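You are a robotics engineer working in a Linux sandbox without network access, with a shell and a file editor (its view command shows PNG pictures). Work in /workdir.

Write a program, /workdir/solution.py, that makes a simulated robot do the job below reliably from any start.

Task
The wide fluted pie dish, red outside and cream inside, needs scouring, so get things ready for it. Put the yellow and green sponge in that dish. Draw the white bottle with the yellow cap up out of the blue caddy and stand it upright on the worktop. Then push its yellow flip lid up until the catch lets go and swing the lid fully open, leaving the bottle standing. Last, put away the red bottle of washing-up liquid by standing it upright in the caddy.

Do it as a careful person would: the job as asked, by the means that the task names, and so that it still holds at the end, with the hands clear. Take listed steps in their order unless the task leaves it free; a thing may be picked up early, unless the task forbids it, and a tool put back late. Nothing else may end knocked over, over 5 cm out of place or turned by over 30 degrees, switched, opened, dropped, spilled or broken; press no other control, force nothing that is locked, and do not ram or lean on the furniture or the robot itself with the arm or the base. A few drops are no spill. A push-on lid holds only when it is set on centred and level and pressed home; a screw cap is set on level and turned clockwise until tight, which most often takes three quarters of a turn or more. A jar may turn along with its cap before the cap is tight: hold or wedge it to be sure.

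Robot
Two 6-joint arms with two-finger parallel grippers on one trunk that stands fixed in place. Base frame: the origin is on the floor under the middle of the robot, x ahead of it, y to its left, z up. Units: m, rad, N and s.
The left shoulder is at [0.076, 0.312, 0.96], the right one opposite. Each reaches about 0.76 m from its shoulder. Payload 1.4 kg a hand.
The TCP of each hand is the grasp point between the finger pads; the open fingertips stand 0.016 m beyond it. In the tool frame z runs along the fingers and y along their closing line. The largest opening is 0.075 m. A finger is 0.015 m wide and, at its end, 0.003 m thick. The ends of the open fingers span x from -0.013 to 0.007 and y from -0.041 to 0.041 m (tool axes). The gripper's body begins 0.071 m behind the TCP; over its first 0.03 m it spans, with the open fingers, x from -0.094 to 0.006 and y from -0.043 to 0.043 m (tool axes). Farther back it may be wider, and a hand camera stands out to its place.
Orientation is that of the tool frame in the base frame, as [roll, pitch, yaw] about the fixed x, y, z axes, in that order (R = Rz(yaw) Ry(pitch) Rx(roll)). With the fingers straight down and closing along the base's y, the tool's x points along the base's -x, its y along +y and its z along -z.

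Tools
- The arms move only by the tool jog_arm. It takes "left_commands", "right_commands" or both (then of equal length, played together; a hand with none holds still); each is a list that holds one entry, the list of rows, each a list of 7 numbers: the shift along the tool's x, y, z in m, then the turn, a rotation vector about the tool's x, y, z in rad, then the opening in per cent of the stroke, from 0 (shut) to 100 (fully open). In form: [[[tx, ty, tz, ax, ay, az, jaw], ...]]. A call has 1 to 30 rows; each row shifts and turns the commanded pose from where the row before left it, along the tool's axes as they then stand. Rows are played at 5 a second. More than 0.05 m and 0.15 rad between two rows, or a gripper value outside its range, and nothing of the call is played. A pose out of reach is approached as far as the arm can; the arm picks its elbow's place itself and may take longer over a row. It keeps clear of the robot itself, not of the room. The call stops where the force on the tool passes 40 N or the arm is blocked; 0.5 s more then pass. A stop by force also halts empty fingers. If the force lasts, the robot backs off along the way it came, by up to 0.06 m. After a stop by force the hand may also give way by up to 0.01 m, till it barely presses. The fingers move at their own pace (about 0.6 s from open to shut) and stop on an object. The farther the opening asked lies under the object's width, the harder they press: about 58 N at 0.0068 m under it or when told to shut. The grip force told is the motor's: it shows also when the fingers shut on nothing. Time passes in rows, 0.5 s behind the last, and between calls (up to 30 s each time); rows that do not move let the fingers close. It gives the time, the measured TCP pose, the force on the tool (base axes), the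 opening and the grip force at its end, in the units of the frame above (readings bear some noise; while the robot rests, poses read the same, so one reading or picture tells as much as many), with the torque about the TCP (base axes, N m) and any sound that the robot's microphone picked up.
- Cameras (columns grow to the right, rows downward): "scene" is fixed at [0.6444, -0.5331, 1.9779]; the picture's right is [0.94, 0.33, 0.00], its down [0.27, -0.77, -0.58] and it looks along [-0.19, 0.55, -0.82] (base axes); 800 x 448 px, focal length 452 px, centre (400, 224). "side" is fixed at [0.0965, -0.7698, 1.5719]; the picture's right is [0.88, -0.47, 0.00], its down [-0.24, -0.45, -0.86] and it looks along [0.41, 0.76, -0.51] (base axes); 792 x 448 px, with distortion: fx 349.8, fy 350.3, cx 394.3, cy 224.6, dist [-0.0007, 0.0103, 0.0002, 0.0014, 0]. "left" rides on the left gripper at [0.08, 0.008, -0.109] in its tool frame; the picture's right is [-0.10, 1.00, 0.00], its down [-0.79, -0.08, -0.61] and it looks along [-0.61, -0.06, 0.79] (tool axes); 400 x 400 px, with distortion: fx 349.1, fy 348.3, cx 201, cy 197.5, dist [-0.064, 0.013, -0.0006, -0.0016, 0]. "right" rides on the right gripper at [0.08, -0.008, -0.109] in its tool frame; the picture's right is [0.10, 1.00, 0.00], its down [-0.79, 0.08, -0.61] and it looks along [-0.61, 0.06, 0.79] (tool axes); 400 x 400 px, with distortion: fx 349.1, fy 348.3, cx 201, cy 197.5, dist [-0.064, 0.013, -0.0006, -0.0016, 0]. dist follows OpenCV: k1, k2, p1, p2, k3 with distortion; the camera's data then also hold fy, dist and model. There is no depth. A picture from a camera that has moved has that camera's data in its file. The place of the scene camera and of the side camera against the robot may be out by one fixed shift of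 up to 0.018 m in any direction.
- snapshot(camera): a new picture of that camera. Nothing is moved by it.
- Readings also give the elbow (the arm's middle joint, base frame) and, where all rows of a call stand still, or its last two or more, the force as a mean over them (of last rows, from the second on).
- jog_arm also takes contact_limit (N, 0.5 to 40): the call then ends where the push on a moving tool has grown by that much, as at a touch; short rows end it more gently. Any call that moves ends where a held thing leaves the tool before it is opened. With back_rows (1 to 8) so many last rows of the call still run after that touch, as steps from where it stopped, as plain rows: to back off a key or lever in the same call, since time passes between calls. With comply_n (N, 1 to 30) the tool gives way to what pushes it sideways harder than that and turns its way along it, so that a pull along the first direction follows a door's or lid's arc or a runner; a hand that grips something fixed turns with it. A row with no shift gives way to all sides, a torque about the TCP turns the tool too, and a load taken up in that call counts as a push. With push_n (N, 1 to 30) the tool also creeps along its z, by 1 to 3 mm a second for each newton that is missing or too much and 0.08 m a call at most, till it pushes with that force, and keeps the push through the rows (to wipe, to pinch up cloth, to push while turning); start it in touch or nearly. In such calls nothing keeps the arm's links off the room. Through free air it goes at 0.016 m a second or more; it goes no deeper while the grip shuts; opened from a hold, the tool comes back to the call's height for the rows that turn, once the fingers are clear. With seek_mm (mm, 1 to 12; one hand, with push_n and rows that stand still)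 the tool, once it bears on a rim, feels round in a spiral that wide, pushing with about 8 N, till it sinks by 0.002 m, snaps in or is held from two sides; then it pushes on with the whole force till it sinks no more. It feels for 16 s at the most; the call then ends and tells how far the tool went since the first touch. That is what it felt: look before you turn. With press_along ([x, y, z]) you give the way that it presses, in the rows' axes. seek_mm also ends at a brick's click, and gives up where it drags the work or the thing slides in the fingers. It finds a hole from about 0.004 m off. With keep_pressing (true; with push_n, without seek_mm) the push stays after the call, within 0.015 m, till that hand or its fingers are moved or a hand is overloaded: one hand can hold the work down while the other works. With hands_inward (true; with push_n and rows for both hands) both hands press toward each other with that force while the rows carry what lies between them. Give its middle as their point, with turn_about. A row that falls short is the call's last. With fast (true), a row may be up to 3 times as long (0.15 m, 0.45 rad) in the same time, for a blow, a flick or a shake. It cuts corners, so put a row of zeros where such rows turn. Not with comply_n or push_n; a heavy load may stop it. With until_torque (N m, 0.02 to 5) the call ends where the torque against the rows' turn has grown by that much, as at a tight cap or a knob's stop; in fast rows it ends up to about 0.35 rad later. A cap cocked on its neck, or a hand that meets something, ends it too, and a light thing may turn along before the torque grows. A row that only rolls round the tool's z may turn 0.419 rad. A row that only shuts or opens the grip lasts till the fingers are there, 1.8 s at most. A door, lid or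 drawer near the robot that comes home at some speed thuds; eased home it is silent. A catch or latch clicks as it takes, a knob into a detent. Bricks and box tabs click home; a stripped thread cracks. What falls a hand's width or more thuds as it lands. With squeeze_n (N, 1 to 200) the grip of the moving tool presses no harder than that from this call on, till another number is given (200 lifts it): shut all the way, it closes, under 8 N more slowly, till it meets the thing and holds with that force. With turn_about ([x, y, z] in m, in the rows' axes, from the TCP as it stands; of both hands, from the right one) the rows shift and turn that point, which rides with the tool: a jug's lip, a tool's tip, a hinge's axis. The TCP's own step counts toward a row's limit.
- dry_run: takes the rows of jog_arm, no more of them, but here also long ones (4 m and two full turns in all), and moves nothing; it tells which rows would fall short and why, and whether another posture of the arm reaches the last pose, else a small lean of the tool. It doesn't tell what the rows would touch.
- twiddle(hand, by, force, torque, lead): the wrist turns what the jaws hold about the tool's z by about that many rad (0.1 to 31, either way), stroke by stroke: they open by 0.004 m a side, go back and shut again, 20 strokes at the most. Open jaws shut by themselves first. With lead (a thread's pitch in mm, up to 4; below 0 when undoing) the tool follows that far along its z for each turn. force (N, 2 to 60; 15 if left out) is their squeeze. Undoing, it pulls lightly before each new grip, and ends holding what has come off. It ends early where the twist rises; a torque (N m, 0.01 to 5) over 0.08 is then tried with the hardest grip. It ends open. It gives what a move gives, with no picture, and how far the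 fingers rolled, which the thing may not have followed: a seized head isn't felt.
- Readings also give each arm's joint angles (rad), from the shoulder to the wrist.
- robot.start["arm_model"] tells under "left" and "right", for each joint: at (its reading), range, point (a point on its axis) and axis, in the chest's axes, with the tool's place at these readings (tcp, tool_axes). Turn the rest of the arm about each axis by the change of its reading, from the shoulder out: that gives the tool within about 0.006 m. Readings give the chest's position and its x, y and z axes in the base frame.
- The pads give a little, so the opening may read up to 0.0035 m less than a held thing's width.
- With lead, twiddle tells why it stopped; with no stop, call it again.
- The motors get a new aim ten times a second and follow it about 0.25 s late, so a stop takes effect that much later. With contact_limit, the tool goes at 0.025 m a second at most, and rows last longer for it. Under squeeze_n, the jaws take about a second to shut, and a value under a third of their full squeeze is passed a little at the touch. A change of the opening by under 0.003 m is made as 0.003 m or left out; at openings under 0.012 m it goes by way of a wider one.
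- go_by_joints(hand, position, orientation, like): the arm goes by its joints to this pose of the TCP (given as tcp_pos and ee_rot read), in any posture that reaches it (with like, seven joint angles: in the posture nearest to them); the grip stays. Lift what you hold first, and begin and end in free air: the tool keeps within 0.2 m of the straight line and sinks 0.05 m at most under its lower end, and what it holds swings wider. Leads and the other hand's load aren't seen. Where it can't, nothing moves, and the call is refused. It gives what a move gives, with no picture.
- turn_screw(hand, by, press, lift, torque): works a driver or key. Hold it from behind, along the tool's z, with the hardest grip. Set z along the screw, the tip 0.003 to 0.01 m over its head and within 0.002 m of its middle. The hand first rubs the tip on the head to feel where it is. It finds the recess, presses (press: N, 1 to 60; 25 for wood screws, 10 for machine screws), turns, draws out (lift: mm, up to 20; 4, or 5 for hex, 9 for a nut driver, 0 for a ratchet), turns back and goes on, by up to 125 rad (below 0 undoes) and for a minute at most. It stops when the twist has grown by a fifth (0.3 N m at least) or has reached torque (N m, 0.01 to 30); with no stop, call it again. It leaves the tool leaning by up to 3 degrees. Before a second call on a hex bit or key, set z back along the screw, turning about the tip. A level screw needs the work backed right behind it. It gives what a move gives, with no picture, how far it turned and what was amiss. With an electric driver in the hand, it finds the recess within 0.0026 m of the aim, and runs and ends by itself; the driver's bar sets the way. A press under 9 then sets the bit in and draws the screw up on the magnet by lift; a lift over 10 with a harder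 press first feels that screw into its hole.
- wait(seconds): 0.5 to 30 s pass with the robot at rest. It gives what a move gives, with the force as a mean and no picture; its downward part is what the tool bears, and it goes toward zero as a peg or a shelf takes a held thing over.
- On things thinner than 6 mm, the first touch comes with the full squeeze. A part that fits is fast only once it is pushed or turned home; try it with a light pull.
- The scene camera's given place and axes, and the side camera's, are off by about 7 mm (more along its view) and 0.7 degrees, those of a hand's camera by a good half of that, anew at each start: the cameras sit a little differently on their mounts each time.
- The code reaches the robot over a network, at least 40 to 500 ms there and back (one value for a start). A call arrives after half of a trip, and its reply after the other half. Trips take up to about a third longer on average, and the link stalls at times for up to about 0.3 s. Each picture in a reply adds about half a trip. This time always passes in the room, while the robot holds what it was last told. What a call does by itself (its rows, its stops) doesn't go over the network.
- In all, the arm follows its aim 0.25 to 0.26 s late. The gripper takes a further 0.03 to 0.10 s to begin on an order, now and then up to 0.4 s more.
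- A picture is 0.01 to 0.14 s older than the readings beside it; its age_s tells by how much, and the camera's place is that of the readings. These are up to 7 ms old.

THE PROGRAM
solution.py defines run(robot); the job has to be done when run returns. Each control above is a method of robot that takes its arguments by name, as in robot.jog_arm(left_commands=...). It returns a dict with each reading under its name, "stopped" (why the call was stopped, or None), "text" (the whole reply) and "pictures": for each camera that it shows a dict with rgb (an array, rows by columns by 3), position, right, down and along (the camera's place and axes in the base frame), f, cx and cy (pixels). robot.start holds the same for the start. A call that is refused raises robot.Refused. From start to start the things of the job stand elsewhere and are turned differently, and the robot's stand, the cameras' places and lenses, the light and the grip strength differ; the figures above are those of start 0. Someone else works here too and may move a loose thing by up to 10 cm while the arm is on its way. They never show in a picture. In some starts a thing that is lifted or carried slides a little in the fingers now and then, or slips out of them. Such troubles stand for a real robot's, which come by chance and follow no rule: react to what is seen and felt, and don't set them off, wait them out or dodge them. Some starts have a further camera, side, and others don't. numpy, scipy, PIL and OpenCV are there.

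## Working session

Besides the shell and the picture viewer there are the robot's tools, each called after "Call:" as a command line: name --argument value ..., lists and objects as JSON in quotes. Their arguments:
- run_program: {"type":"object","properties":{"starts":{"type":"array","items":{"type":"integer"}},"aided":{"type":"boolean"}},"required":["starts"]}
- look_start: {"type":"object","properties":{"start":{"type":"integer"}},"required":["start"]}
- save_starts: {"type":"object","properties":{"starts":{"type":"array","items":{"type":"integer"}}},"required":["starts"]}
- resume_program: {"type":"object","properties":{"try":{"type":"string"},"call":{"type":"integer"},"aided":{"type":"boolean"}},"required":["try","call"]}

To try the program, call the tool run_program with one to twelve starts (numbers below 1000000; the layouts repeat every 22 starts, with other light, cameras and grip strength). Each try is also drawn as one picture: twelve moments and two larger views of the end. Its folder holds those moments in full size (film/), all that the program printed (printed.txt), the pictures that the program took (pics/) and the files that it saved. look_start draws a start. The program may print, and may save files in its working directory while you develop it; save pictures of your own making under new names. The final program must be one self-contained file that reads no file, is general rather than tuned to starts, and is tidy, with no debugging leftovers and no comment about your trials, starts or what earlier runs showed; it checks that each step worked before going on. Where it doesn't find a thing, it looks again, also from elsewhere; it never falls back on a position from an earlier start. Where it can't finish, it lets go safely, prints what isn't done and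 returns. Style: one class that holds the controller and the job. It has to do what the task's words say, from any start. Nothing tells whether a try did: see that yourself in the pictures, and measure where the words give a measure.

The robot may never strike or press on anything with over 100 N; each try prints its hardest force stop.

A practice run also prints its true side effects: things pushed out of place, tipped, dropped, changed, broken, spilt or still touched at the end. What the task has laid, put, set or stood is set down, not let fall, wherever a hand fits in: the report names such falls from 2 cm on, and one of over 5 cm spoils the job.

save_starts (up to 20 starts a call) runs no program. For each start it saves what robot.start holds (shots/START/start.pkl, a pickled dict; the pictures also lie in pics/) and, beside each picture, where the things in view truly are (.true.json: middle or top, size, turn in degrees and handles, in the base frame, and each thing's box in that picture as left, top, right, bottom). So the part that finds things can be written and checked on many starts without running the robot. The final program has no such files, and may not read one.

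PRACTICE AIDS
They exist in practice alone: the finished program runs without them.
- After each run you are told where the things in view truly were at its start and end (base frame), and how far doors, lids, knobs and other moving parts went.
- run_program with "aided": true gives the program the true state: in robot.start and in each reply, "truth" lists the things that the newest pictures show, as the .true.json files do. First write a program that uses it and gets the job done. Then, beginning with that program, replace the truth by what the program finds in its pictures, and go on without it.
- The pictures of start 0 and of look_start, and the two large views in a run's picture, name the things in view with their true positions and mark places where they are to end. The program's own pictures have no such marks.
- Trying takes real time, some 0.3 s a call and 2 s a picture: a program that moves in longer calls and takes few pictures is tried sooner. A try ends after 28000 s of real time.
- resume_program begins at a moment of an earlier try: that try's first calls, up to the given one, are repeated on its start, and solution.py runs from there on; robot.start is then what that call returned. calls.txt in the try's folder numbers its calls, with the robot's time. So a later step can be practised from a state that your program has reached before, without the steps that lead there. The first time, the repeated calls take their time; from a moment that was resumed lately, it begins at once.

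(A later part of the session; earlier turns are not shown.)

```bash
cd /workdir && ls && ls src tools runs && cat src/a_geom.py src/b_shapes.py src/c_vision.py
```

```text
__pycache__
devlib.py
exp.py
job.py
pics
runs
shots
solution.py
src
start0
tools
view
runs:
003_start0
004_start0
005_start0
006_start5
007_start5
008_start5
009_start5
010_start7
011_start7
012_start7
013_start7
014_start7

src:
a_geom.py
b_shapes.py
c_vision.py
d_arm.py
e_room.py
z_job.py

tools:
__pycache__
build.py
cam.py
dims.py
feas.py
he.py
kin.py
m2.py
mock.py
mock2.py
mont.py
pics.py
reach.py
sag.py
summ.py
t1.py
t2.py
t3.py
t4.py
t5.py
t6.py
t7.py
t8.py
from types import SimpleNamespace

import cv2
import numpy as np
from scipy.spatial.transform import Rotation

UP = np.array([0.0, 0.0, 1.0])
TOP = 0.923             # height of the worktop
EDGE = 0.36             # x of the worktop's front edge


# ---------------------------------------------------------------- geometry

def unit(v):
    return v / np.linalg.norm(v, axis=-1, keepdims=True)


def turn(vector):
    """Rotation matrix (or a stack of them) of a rotation vector."""
    return Rotation.from_rotvec(vector).as_matrix()


def turn_between(a, b):
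    """Rotation vector, in a's own axes, that leads from orientation a to b."""
    return Rotation.from_matrix(a.T @ b).as_rotvec()


def level(heading):
    """Horizontal unit vector with this heading."""
    return np.stack([np.cos(heading), np.sin(heading), np.zeros_like(heading)], -1)


def wrap(angle, period=2 * np.pi):
    return (angle + period / 2) % period - period / 2


def mesh(*axes):
    """Every combination of the given values, one to a row."""
    return np.stack(np.meshgrid(*axes, indexing='ij'), -1).reshape(-1, len(axes))


def ring(a, b, z, power=2.0, count=32):
    """Points of a level superellipse with half-axes a and b."""
    t = np.linspace(0, 2 * np.pi, count, endpoint=False)
    c, s = np.cos(t), np.sin(t)
    return np.c_[a * np.sign(c) * abs(c) ** (2 / power), b * np.sign(s) * abs(s) ** (2 / power), np.full(count, z)]


def rounded(a, b, radius, z):
    """Points of a level rectangle with half-sides a and b and rounded corners."""
    points = ring(radius, radius, z, count=24)
    points[:, :2] = points[:, :2] @ turn(UP * np.pi / 24)[:2, :2]
    points[:, :2] += np.sign(points[:, :2]) * [a - radius, b - radius]
    return points


def solid(*rings):
    return np.vstack(rings)


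def placed(state, points):
    """Points of a thing in the base frame. A state is [x, y, z, yaw, lean about x, lean about y]."""
    return points @ (turn([state[4], state[5], 0]) @ turn(UP * state[3])).T + state[:3]


# ---------------------------------------------------------------- the things, as convex pieces of one colour each

SPONGE = [('sponge', solid(rounded(0.048, 0.0325, 0.004, 0.0), rounded(0.048, 0.0325, 0.004, 0.032)))]
DISH = [('pale', ring(0.124, 0.124, 0.045))]
CADDY = [('blue', solid(rounded(0.165, 0.115, 0.025, 0.0), rounded(0.18, 0.13, 0.035, 0.115))),
         ('blue', mesh([-0.065, 0.065], [-0.004, 0.004], [0.115, 0.21]))]
YELLOW_CAP = [('yellow', solid(ring(0.0195, 0.0195, 0.191), ring(0.0195, 0.0195, 0.2135), ring(0.018, 0.018, 0.2148)))]
WHITE_SHOULDER = [('pale', solid(ring(0.018, 0.018, 0.184), ring(0.0172, 0.0172, 0.191))),
                  ('pale', solid(ring(0.027, 0.019, 0.17, 2.2), ring(0.018, 0.018, 0.184))),
                  ('pale', solid(ring(0.04, 0.023, 0.135, 2.4), ring(0.039, 0.023, 0.148, 2.4), ring(0.0355, 0.0222, 0.157, 2.3),
                                 ring(0.027, 0.019, 0.17, 2.2))),
                  (None, solid(ring(0.04, 0.023, 0.0, 2.4), ring(0.04, 0.023, 0.135, 2.4)))]
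RED_BODY = [('red', solid(ring(0.039, 0.025, 0.1, 2.4), ring(0.039, 0.025, 0.128, 2.4), ring(0.0355, 0.0235, 0.14, 2.4),
                          ring(0.0255, 0.019, 0.16, 2.2))),
            ('red', solid(ring(0.0255, 0.019, 0.16, 2.2), ring(0.016, 0.014, 0.18))),
            ('red', solid(ring(0.016, 0.014, 0.18), ring(0.012, 0.012, 0.196))),
            ('red', solid(ring(0.034, 0.023, 0.07, 2.4), ring(0.039, 0.025, 0.1, 2.4))),
            ('red', solid(ring(0.036, 0.022, 0.0, 2.4), ring(0.039, 0.025, 0.006, 2.4), ring(0.039, 0.025, 0.04, 2.4),
                          ring(0.034, 0.023, 0.07, 2.4)))]
WHITE_CAP = [('pale', solid(ring(0.015, 0.015, 0.196), ring(0.015, 0.015, 0.211))),
             ('pale', solid(ring(0.009, 0.009, 0.211), ring(0.009, 0.009, 0.223), ring(0.007, 0.007, 0.225)))]

FINGERTIP = np.array([[0.0058, 0.0463, -0.014], [0.0055, 0.0428, 0.002], [0.005, 0.0402, 0.016], [0.0042, 0.0378, 0.016],
                      [-0.0065, 0.0376, 0.016], [-0.02, 0.0376, 0.001]])
FINGER = np.vstack([FINGERTIP, [[0.007, 0.066, -0.056], [0.007, 0.0376, -0.056], [-0.065, 0.0376, -0.04], [-0.065, 0.06, -0.056]]])

HINGE = np.array([0.0, 0.02, 0.207])


def on_lid(angle, points):
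    """Where points of the shut flip lid come to lie when it is open by this angle."""
    return (points - HINGE) @ turn([-angle, 0, 0]).T + HINGE


def flip_cap(angle):
    lid = solid(ring(0.0195, 0.0195, 0.2055), ring(0.0195, 0.0195, 0.2135), ring(0.018, 0.018, 0.2148))
    return [('yellow', solid(ring(0.0195, 0.0195, 0.191), ring(0.0195, 0.0195, 0.205))), ('yellow', on_lid(angle, lid))]



# ---------------------------------------------------------------- pictures

def make_view(picture, position=None, axes=None):
    """A picture with its camera; axes holds the camera's right, down and along as rows."""
    if axes is None:
        position = np.array(picture['position'], float)
        axes = Rotation.from_matrix([picture['right'], picture['down'], picture['along']]).as_matrix()
    rgb = cv2.GaussianBlur(np.asarray(picture['rgb'], np.float32), (0, 0), 0.7)
    return SimpleNamespace(rgb=rgb, position=position, axes=axes, colours={}, glint=1, clear=np.ones(rgb.shape[:2], np.float32),
                           focal=np.array([picture['f'], picture.get('fy', picture['f'])]),
                           centre=np.array([picture['cx'], picture['cy']]),
                           dist=np.array(picture.get('dist', np.zeros(5)), float))


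def project(view, points):
    local = (points - view.position) @ view.axes.T
    xy = np.clip(local[..., :2] / np.maximum(local[..., 2:], 0.005), -2.5, 2.5)
    x, y = xy[..., 0], xy[..., 1]
    r2 = x * x + y * y
    k1, k2, p1, p2, k3 = view.dist
    gain = 1 + r2 * (k1 + r2 * (k2 + r2 * k3))
    bent = np.stack([x * gain + 2 * p1 * x * y + p2 * (r2 + 2 * x * x),
                     y * gain + 2 * p2 * x * y + p1 * (r2 + 2 * y * y)], -1)
    return bent * view.focal + view.centre


def sample(image, pixels):
    """Image values at fractional pixels; zero outside the picture."""
    flat = pixels.reshape(-1, 2).astype(np.float32)
    count = len(flat)
    flat = np.pad(flat, ((0, 1024 - count % 1024), (0, 0)))
    values = cv2.remap(image, flat.reshape(-1, 1024, 2), None, cv2.INTER_LINEAR, borderValue=0)
    return values.ravel()[:count].reshape(pixels.shape[:-1])


def colour(view, name):
    """How strongly each pixel shows the colour, and whether it counts as that colour."""
    if name not in view.colours:
        r, g, b = np.moveaxis(view.rgb, 2, 0)
        if name == 'sponge':
            (yellow, is_yellow), (green, is_green) = colour(view, 'yellow'), colour(view, 'green')
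            strength, member = np.maximum(yellow, 2 * green), is_yellow + is_green > 0
        elif name == 'blue':
            strength = b - r
            member = (strength > 0.33 * b + 6) & (b - g > 0.17 * b + 2)
        elif name == 'red':
            strength = r - np.maximum(g, b)
            member = strength > 0.45 * r + 8
        elif name == 'yellow':
            strength = np.minimum(r, g) - b
            member = (strength > 0.26 * r + 8) & (g > 0.66 * r)
        elif name == 'green':
            strength = g - (r + b) / 2
            member = (g - r > 0.1 * g + 3) & (g - b > 0.12 * g + 3)
        elif name == 'pale':
            strength = view.rgb.min(2)
            member = (strength > 100) & (strength > 0.6 * view.rgb.max(2))
        else:
            strength = -60 * np.log(g + 10)
            member = g < 0.8 * cv2.dilate(g, np.ones((15, 15), np.uint8))
        member = member.astype(np.float32)
        if name in ('yellow', 'red', 'blue'):
            kernel = cv2.getStructuringElement(cv2.MORPH_ELLIPSE, (view.glint, view.glint))
            strength, member = (cv2.morphologyEx(image, cv2.MORPH_CLOSE, kernel) for image in (strength, member))
        view.colours[name] = strength, member
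    return view.colours[name]


def outline(view, shape, state, count=90):
    """Points on a shape's silhouette (in its own frame), their outward normals in the picture and their colours."""
    pixels = [project(view, placed(state, points)) for _, points in shape]
    hulls = [cv2.convexHull(p.astype(np.float32), returnPoints=False)[:, 0] for p in pixels]
    sides = [np.roll(p[h], -1, 0) - p[h] for p, h in zip(pixels, hulls)]
    lengths = [np.linalg.norm(s, axis=1) + 1e-9 for s in sides]
    normals = [np.c_[s[:, 1], -s[:, 0]] / n[:, None] for s, n in zip(sides, lengths)]
    spacing = max(1.5, np.linalg.norm([n.sum() for n, (name, _) in zip(lengths, shape) if name]) / count)
    found = []
    for i, (name, points) in enumerate(shape):
        if name is None:
            continue
        ends = np.cumsum(lengths[i])
        along = np.arange(0, ends[-1], spacing)
        side = np.searchsorted(ends, along, 'right')
        part = (1 - (ends[side] - along) / lengths[i][side])[:, None]
        spots = points[hulls[i][side]] * (1 - part) + points[np.roll(hulls[i], -1)[side]] * part
        beyond = project(view, placed(state, spots)) + 1.5 * normals[i][side]
        keep = np.ones(len(spots), bool)
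        for j, (other, _) in enumerate(shape):
            if j != i:
                gap = ((beyond[:, None] - pixels[j][hulls[j]]) * normals[j]).sum(2).max(1)
                keep &= gap > (0 if other == name or j > i else -3)
        found.append((spots[keep], normals[i][side][keep], np.full(keep.sum(), name, object)))
    return [np.concatenate(column) for column in zip(*found)]


def search(views, shape, state, shifts, band):
    """Score of the shape moved by each shift: its colour just inside the silhouette and not just outside."""
    total = np.zeros(len(shifts))
    for view in views:
        spots, normals, names = outline(view, shape, state, 44)
        points = placed(state, spots)
        outward = band * normals @ view.axes[:2]
        blur = 0.5 * band * view.focal[0] / np.linalg.norm(points.mean(0) - view.position)
        for name in set(names):
            mine = names == name
            image = cv2.GaussianBlur(colour(view, name)[1] * view.clear, (0, 0), max(blur, 0.5))
            inside = sample(image, project(view, (points - outward)[mine] + shifts[:, None]))
            outside = sample(image, project(view, (points + outward)[mine] + shifts[:, None]))
            total += (inside - outside).sum(1) / len(points)
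    return total / len(views)


def edges(view, name, pixels, normals, reach):
    """How far along each normal the colour ends; NaN where it does not within reach."""
    strength, member = colour(view, name)
    steps = np.arange(-reach - 3, reach + 3.1, 0.5)
    line = pixels[:, None] + steps[:, None] * normals[:, None]
    values, within, clear = sample(strength, line), sample(member, line), sample(view.clear, line)
    fall = np.maximum(values[:, 4:-8] - values[:, 8:-4], 0)
    wanted = (within[:, :-12] + within[:, 2:-10] > 0.8) & (within[:, 12:] < 0.6) & (clear[:, 12:] > 0.9)
    steps = steps[6:-6]
    merit = fall * wanted * np.exp(-0.5 * (steps / reach) ** 2)
    best = merit.argmax(1)
    weight = fall ** 2 * (abs(steps - steps[best][:, None]) < 1.6) + 1e-9
    return np.where(merit.max(1) > 2, (weight * steps).sum(1) / weight.sum(1), np.nan)


def fit(views, shape, state, prior, spread, reaches=(10, 7, 5, 3, 3, 3)):
    """Pull the shape's silhouette onto the colour's edges. Gives the state and the share of edges found in each view."""
    state, spread = np.array(state, float), np.maximum(spread, 1e-6)
    support = []
    for reach in reaches:
        rows, misses, support = [], [], []
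        for view in views:
            spots, normals, names = outline(view, shape, state)
            pixels = project(view, placed(state, spots))
            miss = np.full(len(spots), np.nan)
            for name in set(names):
                mine = names == name
                miss[mine] = edges(view, name, pixels[mine], normals[mine], reach)
            seen = sample(view.clear, pixels) > 0.9
            good = seen & np.isfinite(miss)
            support.append((abs(miss[good]) < 2).sum() / max(seen.sum(), 0.4 * len(seen), 1))
            moved = [project(view, placed(state + step, spots)) for step in 1e-5 * np.eye(6)]
            rows.append(np.stack([((m - pixels) * normals).sum(1) / 1e-5 for m in moved], 1)[good])
            misses.append(miss[good])
        rows, misses, change = np.vstack(rows), np.concatenate(misses), np.zeros(6)
        for scale in (0.7 * reach, 0.45 * reach, 0.3 * reach):
            weight = 0.25 / (1 + ((misses - rows @ change) / scale) ** 2) ** 2
            change = np.linalg.solve(rows.T @ (rows * weight[:, None]) + np.diag(spread ** -2),
                                     rows.T @ (weight * misses) + (prior - state) / spread ** 2)
        state += change
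    return state, np.array(support)
```

```bash
cd /workdir && cat src/d_arm.py src/e_room.py src/z_job.py
```

```text
# ---------------------------------------------------------------- the arms

BASE = {'left': np.array([0.06, 0.3, 0.96]), 'right': np.array([0.06, -0.3, 0.96])}
OTHER = {'left': 'right', 'right': 'left'}
SHOULDER, UPPER, FORE, WRIST = 0.02, 0.264, np.hypot(0.245, 0.06), 0.074
CRANK = np.arctan2(0.06, 0.245)
WRIST_TO_TCP = np.array([0.044, 0.0, 0.166])
LOWEST = np.array([-2.0, -1.536, CRANK + 0.1, -1.536, -1.536, -2.06])
HIGHEST = np.array([2.0, 2.06, 3.05, 1.536, 1.536, 2.06])
STIFFNESS = np.array([80.0, 80.0, 80.0, 10.0, 10.0, 10.0])        # N m / rad
FRICTION = np.array([0.008, 0.014, 0.012, 0.007, 0.008, 0.006])   # rad that a moving joint trails its aim
STROKE = 0.075


def frame(position, axes):
    """Pose (or stack of poses) as a 4 x 4 matrix."""
    position = np.asarray(position, float)
    pose = np.zeros(np.broadcast_shapes(position.shape[:-1], axes.shape[:-2]) + (4, 4))
    pose[..., :3, :3], pose[..., :3, 3], pose[..., 3, 3] = axes, position, 1
    return pose


def pointing(heading, pitch, roll=0.0):
    """Tool axes with the fingers along a heading and pitched down; at zero roll they close level, camera below."""
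    heading, pitch, roll = np.broadcast_arrays(heading, pitch, roll)
    angles = np.stack([heading, pitch + np.pi / 2, roll], -1)
    return Rotation.from_euler('ZYZ', angles.reshape(-1, 3)).as_matrix().reshape(heading.shape + (3, 3))


def reaching(point, axes, spot):
    """The pose with these axes that puts a spot of the tool on a point."""
    return frame(point - axes @ np.asarray(spot, float), axes)


def shifted(pose, shift):
    return frame(pose[..., :3, 3] + shift, pose[..., :3, :3])


def carried(pose, points):
    """Points given in a pose's frame, in the base frame."""
    return points @ np.swapaxes(pose[..., :3, :3], -1, -2) + pose[..., None, :3, 3]


def angle_between(a, b):
    return np.linalg.norm(turn_between(a[:3, :3], b[:3, :3]))


def straight(start, end, count):
    """Evenly spaced poses on the way from one pose to another, without the first."""
    part = np.arange(1, count + 1)[:, None] / count
    return frame(start[:3, 3] + part * (end[:3, 3] - start[:3, 3]),
                 start[:3, :3] @ turn(part * turn_between(start[:3, :3], end[:3, :3])))


def forward(hand, joints):
    """The tool's pose, and a point on each joint's axis with its direction."""
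    swing, lift, elbow, bend, side, roll = np.moveaxis(joints[..., None], -2, 0)
    out = level(swing[..., 0])
    across = np.cross(UP, out)
    shoulder = BASE[hand] + SHOULDER * out
    middle = shoulder + UPPER * (np.sin(lift) * out + np.cos(lift) * UP)
    slope = lift + elbow - CRANK
    cuff = middle + FORE * (np.sin(slope) * out + np.cos(slope) * UP)
    ahead = np.sin(lift + elbow + bend) * out + np.cos(lift + elbow + bend) * UP
    wrist = cuff + WRIST * ahead
    under = np.cross(across, ahead)
    z = np.cos(side) * ahead + np.sin(side) * across
    x = np.cos(roll) * under + np.sin(roll) * np.cross(z, under)
    axes = np.stack([x, np.cross(z, x), z], -1)
    return (frame(wrist + axes @ WRIST_TO_TCP, axes),
            np.stack([BASE[hand] + 0 * out, shoulder, middle, cuff, wrist, wrist], -2),
            np.stack([UP + 0 * out, across, across, across, -under, z], -2))


def inverse(hand, pose):
    """Joint angles for a pose; out of reach, the elbow comes out straight and so beyond its range."""
    x, z = pose[..., :3, 0], pose[..., :3, 2]
    wrist = pose[..., :3, 3] - pose[..., :3, :3] @ WRIST_TO_TCP - BASE[hand]
    swing = np.arctan2(wrist[..., 1], wrist[..., 0])
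    out = level(swing)
    across = np.cross(UP, out)
    side = np.arcsin(np.clip((z * across).sum(-1), -1, 1))
    pitch = np.arctan2(-z[..., 2], (z * out).sum(-1))
    under = -np.sin(pitch)[..., None] * out - np.cos(pitch)[..., None] * UP
    roll = np.arctan2((x * np.cross(z, under)).sum(-1), (x * under).sum(-1))
    far = (wrist * out).sum(-1) - SHOULDER - WRIST * np.cos(pitch)
    high = wrist[..., 2] + WRIST * np.sin(pitch)
    span = np.hypot(far, high)
    lift = np.arctan2(far, high) - np.arccos(np.clip((span ** 2 + UPPER ** 2 - FORE ** 2) / (2 * span * UPPER), -1, 1))
    elbow = CRANK + np.arccos(np.clip((span ** 2 - UPPER ** 2 - FORE ** 2) / (2 * UPPER * FORE), -1, 1))
    return np.stack([swing, lift, elbow, pitch + np.pi / 2 - lift - elbow, side, roll], -1)


def slack(joints):
    """How far the joints are from the nearest end of their ranges."""
    return np.minimum(joints - LOWEST, HIGHEST - joints).min(-1)


def yielding(hand, joints, force, spot):
    """How far each soft joint gives under a force that acts at a spot of the tool."""
    pose, points, axes = forward(hand, joints)
    lever = carried(pose, np.array([spot], float)) - points
    return (axes * np.cross(lever, np.asarray(force, float)[..., None, :])).sum(-1) / STIFFNESS


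# ---------------------------------------------------------------- room to move

# Balls [x, y, z, radius] in the tool frame; a finger's are given for shut jaws.
FINGER_BALLS = np.array([[-0.001, 0.001, 0.010, 0.006], [-0.007, 0.002, -0.004, 0.011], [-0.005, 0.005, -0.024, 0.012],
                         [-0.03, 0.005, -0.024, 0.012], [-0.008, 0.013, -0.045, 0.015], [-0.05, 0.013, -0.045, 0.015]])
HAND_BALLS = np.vstack([mesh([-0.012, -0.05, -0.085], [-0.027, 0, 0.027], [-0.078], [0.02]),
                        mesh([-0.044], [0], [-0.11, -0.14, -0.17], [0.036]),
                        mesh([0, 0.025, 0.05], [0], [-0.123], [0.012]), [[0.081, 0, -0.118, 0.022]]])

# Upright blocks [half length, half width, corner radius, height, wall thickness or 0 if solid].
BLOCKS = {'sponge': [[0.048, 0.033, 0.004, 0.032, 0]],
          'dish': [[0.12, 0.12, 0.12, 0.046, 0.016]],
          'caddy': [[0.176, 0.126, 0.03, 0.118, 0.01], [0.17, 0.005, 0.002, 0.14, 0], [0.125, 0.005, 0.002, 0.18, 0],
                    [0.085, 0.005, 0.002, 0.212, 0]],
          'white': [[0.04, 0.023, 0.018, 0.16, 0], [0.028, 0.022, 0.021, 0.215, 0]],
          'red': [[0.039, 0.025, 0.02, 0.15, 0], [0.025, 0.019, 0.018, 0.175, 0], [0.015, 0.015, 0.015, 0.226, 0]]}


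def blocks_of(name, state):
    """A thing's blocks as rows [x, y, yaw, half length, half width, corner radius, height, wall]."""
    yaw = state[3] if name == 'sponge' or name == 'dish' else state[3]
    return np.array([[state[0], state[1], yaw, *block] for block in BLOCKS[name]])


def arm_balls(hand, joints, opening, load=None):
    """Centres and radii of balls that cover the arm from the elbow on, and what it carries."""
    pose, points, _ = forward(hand, joints)
    finger = FINGER_BALLS + [0, opening / 2, 0, 0]
    balls = np.vstack([finger, finger * [1, -1, 1, 1], HAND_BALLS] + ([] if load is None else [load]))
    part = np.linspace(0, 1, 6)[:, None]
    forearm = points[..., 2:3, :] * (1 - part) + points[..., 3:4, :] * part
    return np.concatenate([carried(pose, balls[:, :3]), forearm], -2), np.r_[balls[:, 3], np.full(len(part), 0.045)]


def room(centres, radii, blocks):
    """Least distance from the balls to the blocks."""
    centres = centres.astype(np.float32)
    least = np.full(centres.shape[:-1], 1.0, np.float32)
    for x, y, yaw, length, width, corner, height, wall in np.asarray(blocks, np.float32):
        dx, dy = centres[..., 0] - x, centres[..., 1] - y
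        u = abs(dx * np.cos(yaw) + dy * np.sin(yaw)) - (length - corner)
        v = abs(dy * np.cos(yaw) - dx * np.sin(yaw)) - (width - corner)
        beside = np.hypot(np.maximum(u, 0), np.maximum(v, 0)) + np.minimum(np.maximum(u, v), 0) - corner
        beside = abs(beside) - wall / 2 if wall else beside
        above = centres[..., 2] - np.float32(TOP) - height
        least = np.minimum(least, np.hypot(np.maximum(beside, 0), np.maximum(above, 0)) + np.minimum(np.maximum(beside, above), 0))
    return (least - radii).min(-1)


def apart(first, second):
    """Least distance between two sets of balls."""
    (a, ra), (b, rb) = first, second
    squares = (a * a).sum(-1)[..., :, None] + (b * b).sum(-1)[..., None, :] - 2 * a @ np.swapaxes(b, -1, -2)
    return (np.sqrt(np.maximum(squares, 0)) - ra[:, None] - rb).min((-1, -2))


FURNITURE = np.array([[EDGE + 1, 0, 0, 1, 2, 0.001, 0, 0], [0, 0, 0, 0.05, 0.05, 0.05, 1, 0]])


# ---------------------------------------------------------------- the controller and the job

class Job:
    def __init__(self, robot):
        self.robot = robot
        self.reading = dict(robot.start)
        self.arms = {}
        for hand in BASE:
            pose = self.pose(hand)
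            # model: each joint's friction, each joint's steady offset, and the weight in the hand
            self.arms[hand] = SimpleNamespace(
                aim=pose, goal=inverse(hand, pose), sense=np.zeros(6), jaw=100.0, force=np.zeros(3), spot=np.zeros(3),
                model=np.r_[FRICTION, np.zeros(7)], doubt=np.diag(np.r_[0.6 * FRICTION, 0.3 * FRICTION, 0] ** 2))

    # ---- readings

    def pose(self, hand):
        return frame(self.reading[hand + '_tcp_pos'], Rotation.from_euler('xyz', self.reading[hand + '_ee_rot']).as_matrix())

    def joints(self, hand):
        return inverse(hand, self.pose(hand))

    def gap(self, hand):
        return self.reading[hand + '_finger_gap']

    def felt(self, hand):
        """Downward force on the tool, from how far the pitching joints stand off their aims."""
        arm, joints = self.arms[hand], self.joints(hand)
        off = (joints - inverse(hand, arm.aim) + arm.sense * arm.model[:6] + arm.model[6:12]) / FRICTION
        per_newton = yielding(hand, joints, -UP, arm.spot) / FRICTION
        return off[1:4] @ per_newton[1:4] / (per_newton[1:4] @ per_newton[1:4])

    # ---- moving

    def play(self, hand, goals, force=None, rest=1):
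        """Lead the joints through the goals, one a row, aiming off for friction and for the force on the tool.

        Without a force the move is through free air, and where it ends teaches the arm's model."""
        arm, free = self.arms[hand], force is None
        force = -arm.model[12] * UP if free else np.asarray(force, float)
        goals = np.atleast_2d(goals)
        forces = np.linspace(force if free else arm.force, force, len(goals) + 1)[1:]
        rows, before = [], self.joints(hand)
        for goal, give in zip(goals, yielding(hand, goals, forces, arm.spot)):
            moves = abs(goal - before) > 0.002
            arm.sense, before = np.where(moves, np.sign(goal - before), arm.sense), np.where(moves, goal, before)
            aim = forward(hand, np.clip(goal - give + arm.sense * arm.model[:6] + arm.model[6:12], LOWEST, HIGHEST))[0]
            way = max(np.linalg.norm((aim - arm.aim)[:3, 3]) / 0.049, angle_between(arm.aim, aim) / 0.148)
            for pose in straight(arm.aim, aim, int(way) + 1):
                shift = arm.aim[:3, :3].T @ (pose - arm.aim)[:3, 3]
                rows.append([*shift.tolist(), *turn_between(arm.aim[:3, :3], pose[:3, :3]).tolist(), arm.jaw])
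                arm.aim = pose
        arm.goal, arm.force = goals[-1], force
        rows += [[0.0] * 6 + [arm.jaw]] * rest
        for first in range(0, len(rows), 30):
            self.reading.update(self.robot.jog_arm(**{hand + '_commands': [rows[first:first + 30]]}))
            if self.reading['stopped']:
                arm.aim, arm.goal = self.pose(hand), self.joints(hand)
                return
        if free:
            self.learn(hand)

    def learn(self, hand):
        arm, joints = self.arms[hand], self.joints(hand)
        rows = np.c_[np.diag(arm.sense), np.eye(6), -yielding(hand, joints, -UP, arm.spot)]
        arm.doubt += np.diag(np.r_[0.08 * FRICTION, 0.15 * FRICTION, 0] ** 2)
        gain = arm.doubt @ rows.T @ np.linalg.inv(rows @ arm.doubt @ rows.T + np.diag((0.3 * FRICTION) ** 2))
        arm.model += gain @ np.clip(inverse(hand, arm.aim) - joints - rows @ arm.model, -0.05, 0.05)
        arm.doubt -= gain @ rows @ arm.doubt

    def line(self, hand, pose, step=0.025, **options):
        """Move the tool straight to a pose, slowing down at the end."""
        start = forward(hand, self.arms[hand].goal)[0]
        way = np.linalg.norm((pose - start)[:3, 3]) + 0.2 * angle_between(start, pose)
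        poses = straight(start, pose, 4 * (int(way / step) + 1))
        self.play(hand, inverse(hand, poses[[*range(2, len(poses), 4), -1]]), **options)

    def swing(self, hand, joints, step=0.12, **options):
        start = self.arms[hand].goal
        count = int(abs(joints - start).max() / step) + 1
        self.play(hand, np.linspace(start, joints, count + 1)[1:], **options)

    def settle(self, hand, within=0.0015):
        """In free air, aim again until the tool reads where it should be."""
        arm = self.arms[hand]
        for _ in range(3):
            if np.linalg.norm((self.pose(hand) - forward(hand, arm.goal)[0])[:3, 3]) > within:
                self.play(hand, arm.goal)

    def jaws(self, hand, opening):
        arm = self.arms[hand]
        arm.jaw = float(np.clip(100 * opening / STROKE, 0, 100))
        self.reading.update(self.robot.jog_arm(**{hand + '_commands': [[[0.0] * 6 + [arm.jaw]] * 2]}))
```

```bash
cd /workdir && cat exp.py tools/he.py tools/dims.py tools/build.py && cat solution.py
```

```text
import sys,os,pickle,time,copy,glob
sys.path[:0]=['/workdir','/workdir/tools']
import job
from job import *
from he import handeye,handview,locate,tcp
np.set_printoptions(precision=4,suppress=True,linewidth=220)
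rad=np.radians
WH=YELLOW_CAP+WHITE_SHOULDER; RD=RED_BODY[:3]+WHITE_CAP
class Spy:
    def __init__(s,r): s.r=r; s.start=r.start; s.Refused=r.Refused; s.log=[]; s.truth={}; s.note(r.start)
    def note(s,rep):
        s.log.append(rep); t=rep.get('truth')
        if t:
            for x in (t['things'] if isinstance(t,dict) else t): s.truth[x['name']]=x
        if rep.get('stopped'): print('  !!stopped',rep['stopped'])
        for k in rep:
            if any(w in k for w in('reach','sound','hear','short','clear')): print('  !!',k,rep[k])
        return rep
    def __getattr__(s,n): return lambda **k:s.note(getattr(s.r,n)(**k))
class Exp(Job):
    def __init__(s,robot): super().__init__(Spy(robot)); s.tag=''; s.quiet=False; s.states={}; s.off=0
    def calib(s,n):
        st=pickle.load(open(f'/workdir/shots/{n}/start.pkl','rb'))
        s.M={h:handeye(st['pictures'][h],*tcp(st,h))[:2] for h in('left','right')}
    def play(s,h,*a,**k):
        super().play(h,*a,**k)
        s.states[s.off+len(s.robot.log)-1]=copy.deepcopy((s.arms,s.reading|{'pictures':{}}))
        if s.quiet: return
        A=s.arms[h]; P=s.pose(h); G=forward(h,A.goal)[0]
        print(f"[{s.off+len(s.robot.log)-1}] {s.reading['time']} {s.tag} {h[0]} p={P[:3,3]} e={np.round((P-G)[:3,3]*1e3,1)} dq={np.round((s.joints(h)-A.goal)*1e3)} aim={np.round((P-A.aim)[:3,3]*1e3)} {np.degrees(np.linalg.norm(turn_between(P[:3,:3],A.aim[:3,:3]))):.1f} f={np.round(A.model[:6]*1e3)} felt={s.felt(h):.1f} gap={s.gap(h)}")
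    def true(s,n):
        x=s.robot.truth[n]; return np.array([*x['centre'][:2],x['foot_top_z'][0],np.radians(x['yaw']),0,0])
    def tell(s,cam='side',names=('cream cleaner','cream cleaner flip lid')):
        s.robot.snapshot(camera=cam)
        print('    T',*[{k:v for k,v in s.robot.truth[n].items() if k in('centre','yaw','tilt','now','foot_top_z')} for n in names])
    def snap(s,c): return s.robot.snapshot(camera=c)['pictures'][c]
    def see(s,h,shape,guess):
        P=s.pose(h); v=handview(s.snap(h),P[:3,3],P[:3,:3],s.M[h],s.gap(h))
        st,sup=locate(v,shape,guess); print('   see',h,placed(st,UP*0.2),np.round(np.degrees(st[3:]),1),round(sup,2)); return st
    def save(s): pickle.dump(s.robot.log,open('log.pkl','wb')); pickle.dump(s.states,open('states.pkl','wb'))
    def resume(s,run,k):
        old,r=pickle.load(open(glob.glob(f'/workdir/runs/{run:03d}_*')[0]+'/states.pkl','rb'))[k]; s.reading=r|s.reading; s.off=k
        for h in old: s.arms[h].__dict__.update(old[h].__dict__)
def T(p,h,pi,r=0): return frame(p,pointing(rad(h),rad(pi),rad(r)))
from dims import *
def tcp(rep,h): return np.array(rep[h+'_tcp_pos']),Rotation.from_euler('xyz',rep[h+'_ee_rot']).as_matrix()
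TIPS=[('dark',FINGERTIP),('dark',FINGERTIP*[1,-1,1])]
def handeye(pic,p,R):
    v=make_view(pic); v.position=R.T@(v.position-p); v.axes=v.axes@R
    g=np.arange(-0.009,0.0091,0.0015); sh=mesh(g,g,g)@v.axes; z=np.zeros(6)
    sc=search([v],TIPS,z,sh,0.0015); st=np.r_[sh[sc.argmax()],0,0,0]
    st,sup=fit([v],TIPS,st,z,np.array([.006]*3+[.008]*3))
    Q=turn([st[4],st[5],0])@turn(UP*st[3])
    return Q.T@(v.position-st[:3]),v.axes@Q,st,sup,v
def handview(pic,p,R,mount,gap):
    v=make_view(pic,p+R@mount[0],mount[1]@R.T)
    v.glint=17
    for s in(1,-1):
        P=(FINGER+[0,gap/2-0.0376,0])*[1,s,1]
        cv2.fillConvexPoly(v.clear,cv2.convexHull(np.round(project(v,p+P@R.T)).astype(np.int32)),0)
    P=mesh([-0.1,0.007],[-0.07,0.07],[-0.056,-0.06]); cv2.fillConvexPoly(v.clear,cv2.convexHull(np.round(project(v,p+P@R.T)).astype(np.int32)),0)
    v.clear=cv2.erode(v.clear,np.ones((5,5),np.uint8))
    return v
def locate(v,shape,guess,rad=0.04,band=0.005,spread=(.03,.03,.03,.1,.06,.06)):
    g=np.arange(-rad,rad+1e-6,0.004); d=unit(placed(guess,shape[0][1]).mean(0)-v.position); a=unit(np.cross(d,v.axes[0])); B=np.array([a,np.cross(d,a),d])
    sh=mesh(g,g,[-0.02,0,0.02])@B; sc=search([v],shape,guess,sh,band)
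    c=shape[0][1].mean(0)*[0,0,1]; sp=[(n,p-c) for n,p in shape]; g0=np.r_[placed(guess,c),guess[3:]]
    st=g0+np.r_[sh[sc.argmax()],0,0,0]
    st,sup=fit([v],sp,st,g0,np.array(spread)); st[:3]=placed(st,-c); return st,sup[0]
if __name__=='__main__':
  for i in range(0,20):
    s,T=load(i); o=[]
    for h in('left','right'):
        r=handeye(s['pictures'][h],*tcp(s,h)); o.append(f"{np.round(r[2][:3]*1e3,1)} {np.round(np.degrees(r[2][3:]),1)} {r[3]}")
    print(i,*o)
  L=pickle.load(open('runs/005_start0/log.pkl','rb')); s,T=load(0); ims=[]
  M={h:handeye(s['pictures'][h],*tcp(s,h))[:2] for h in('left','right')}
  for k,(tag,rep,cmd) in enumerate(L):
    if 'left_tcp_pos' in rep: last=rep
    for h,p in rep['pictures'].items():
        if h in('left','right') and k>24:
            v=handview(p,*tcp(last,h),M[h],last[h+'_finger_gap']); n,sh=('white',YELLOW_CAP+WHITE_SHOULDER) if h=='left' else('red',RED_BODY[:3]+WHITE_CAP)
            st,sup=locate(v,sh,T[n]); print(k,h,np.round((placed(st,UP*0.2)-placed(T[n],UP*0.2))*1e3,1),np.round(np.degrees(st[3:]-T[n][3:]),1),sup)
            v.rgb[...,0]+=40*(1-v.clear); ims.append(draw(v,[(sh,st)]))
  mont(ims,4,'view/p.png')
import sys,pickle,json,time; sys.path.insert(0,'tools'); sys.path.insert(0,'.')
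from job import *; from mont import mont
np.set_printoptions(precision=4,suppress=True,linewidth=200)
def load(i):
    s=pickle.load(open(f'shots/{i}/start.pkl','rb')); t=json.load(open(f'shots/{i}/pics/000_scene.true.json'))
    d={x['name']:x for x in t['things']}; T={}
    for k,n in dict(dish='pie dish',caddy='carry caddy',white='cream cleaner',red='washing-up liquid').items():
        x=d[n]; T[k]=np.array([*x['centre'][:2],x['foot_top_z'][0],np.radians(x['yaw']),0,0])
    c=np.array(d['sponge']['corners']); e=[c[1]-c[0],c[2]-c[1]]; e=max(e,key=lambda v:np.hypot(v[0],v[1]))
    T['sponge']=np.array([*d['sponge']['centre'][:2],0.923,np.arctan2(e[1],e[0]),0,0])
    return s,T
def draw(v,items,sc=1):
    im=cv2.resize(v.rgb.clip(0,255).astype(np.uint8),None,fx=sc,fy=sc,interpolation=cv2.INTER_CUBIC)
    for shape,st in items:
        sp,n,_=outline(v,shape,st)
        for u in (project(v,placed(st,sp))+0.5)*sc-0.5: cv2.circle(im,(round(u[0]),round(u[1])),1,(0,255,0),-1)
    return im
if __name__=='__main__':
  ims=[]
  for i,c in[(6,'scene'),(1,'side'),(19,'scene'),(15,'side')]:
    s,T=load(i); v=make_view(s['pictures'][c]); it=[]
    for k,sh in dict(dish=DISH,caddy=CADDY,white=YELLOW_CAP,red=RED_BODY+WHITE_CAP,sponge=SPONGE).items():
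        t=time.time(); st,sup=fit([v],sh,T[k],T[k],np.array([.02,.02,0,.1,0,0])); print(i,k,st-T[k],sup,time.time()-t); it.append((sh,st))
    u=project(v,T['caddy'][:3]*0.5+T['red'][:3]*0.5+[0.05,0,0.05]).astype(int); x=np.clip(u[0]-200,0,390); y=np.clip(u[1]-180,0,448-360)
    ims.append(draw(v,it,2)[2*y:2*y+720,2*x:2*x+800])
  mont(ims,2,'view/p.png')
import glob,sys
src=''.join(open(f).read() for f in sorted(glob.glob('/workdir/src/*.py')))
open('/workdir/job.py','w').write(src)
if len(sys.argv)>1: open('/workdir/solution.py','w').write(src)
import sys; sys.path.insert(0,'/workdir')
from exp import *
def run(robot):
    d=Exp(robot); d.calib(7); L='left'; R='right'; d.resume(10,14); a=d.arms[L]; a.model[12]=6.8; a.doubt[12,12]=1
    try:
        for P in(T([0.45,-0.1,1.2],-40,8),T([0.47,-0.12,1.17],-45,2),T([0.52,-0.14,1.18],-44,0),T([0.555,-0.15,1.18],-42,-3),T([0.57,-0.165,1.18],-42,-3)):
            print(inverse(L,P)); d.line(L,P,rest=10); print('  w',a.model[12],inverse(L,a.aim))
            if d.reading['stopped']: return
        d.line(L,T([0.47,-0.1,1.14],-40,8)); P=T([0.47,-0.1,1.115],-40,8); d.line(L,P,step=0.006,force=a.force)
        for F in(0,3,5,6.5,8,9.5,11,13):
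            d.tag=f'F{F}'; d.play(L,[inverse(L,P)]*3,force=F*UP,rest=8)
            if d.reading['stopped']: return
    finally:
        d.save()
```

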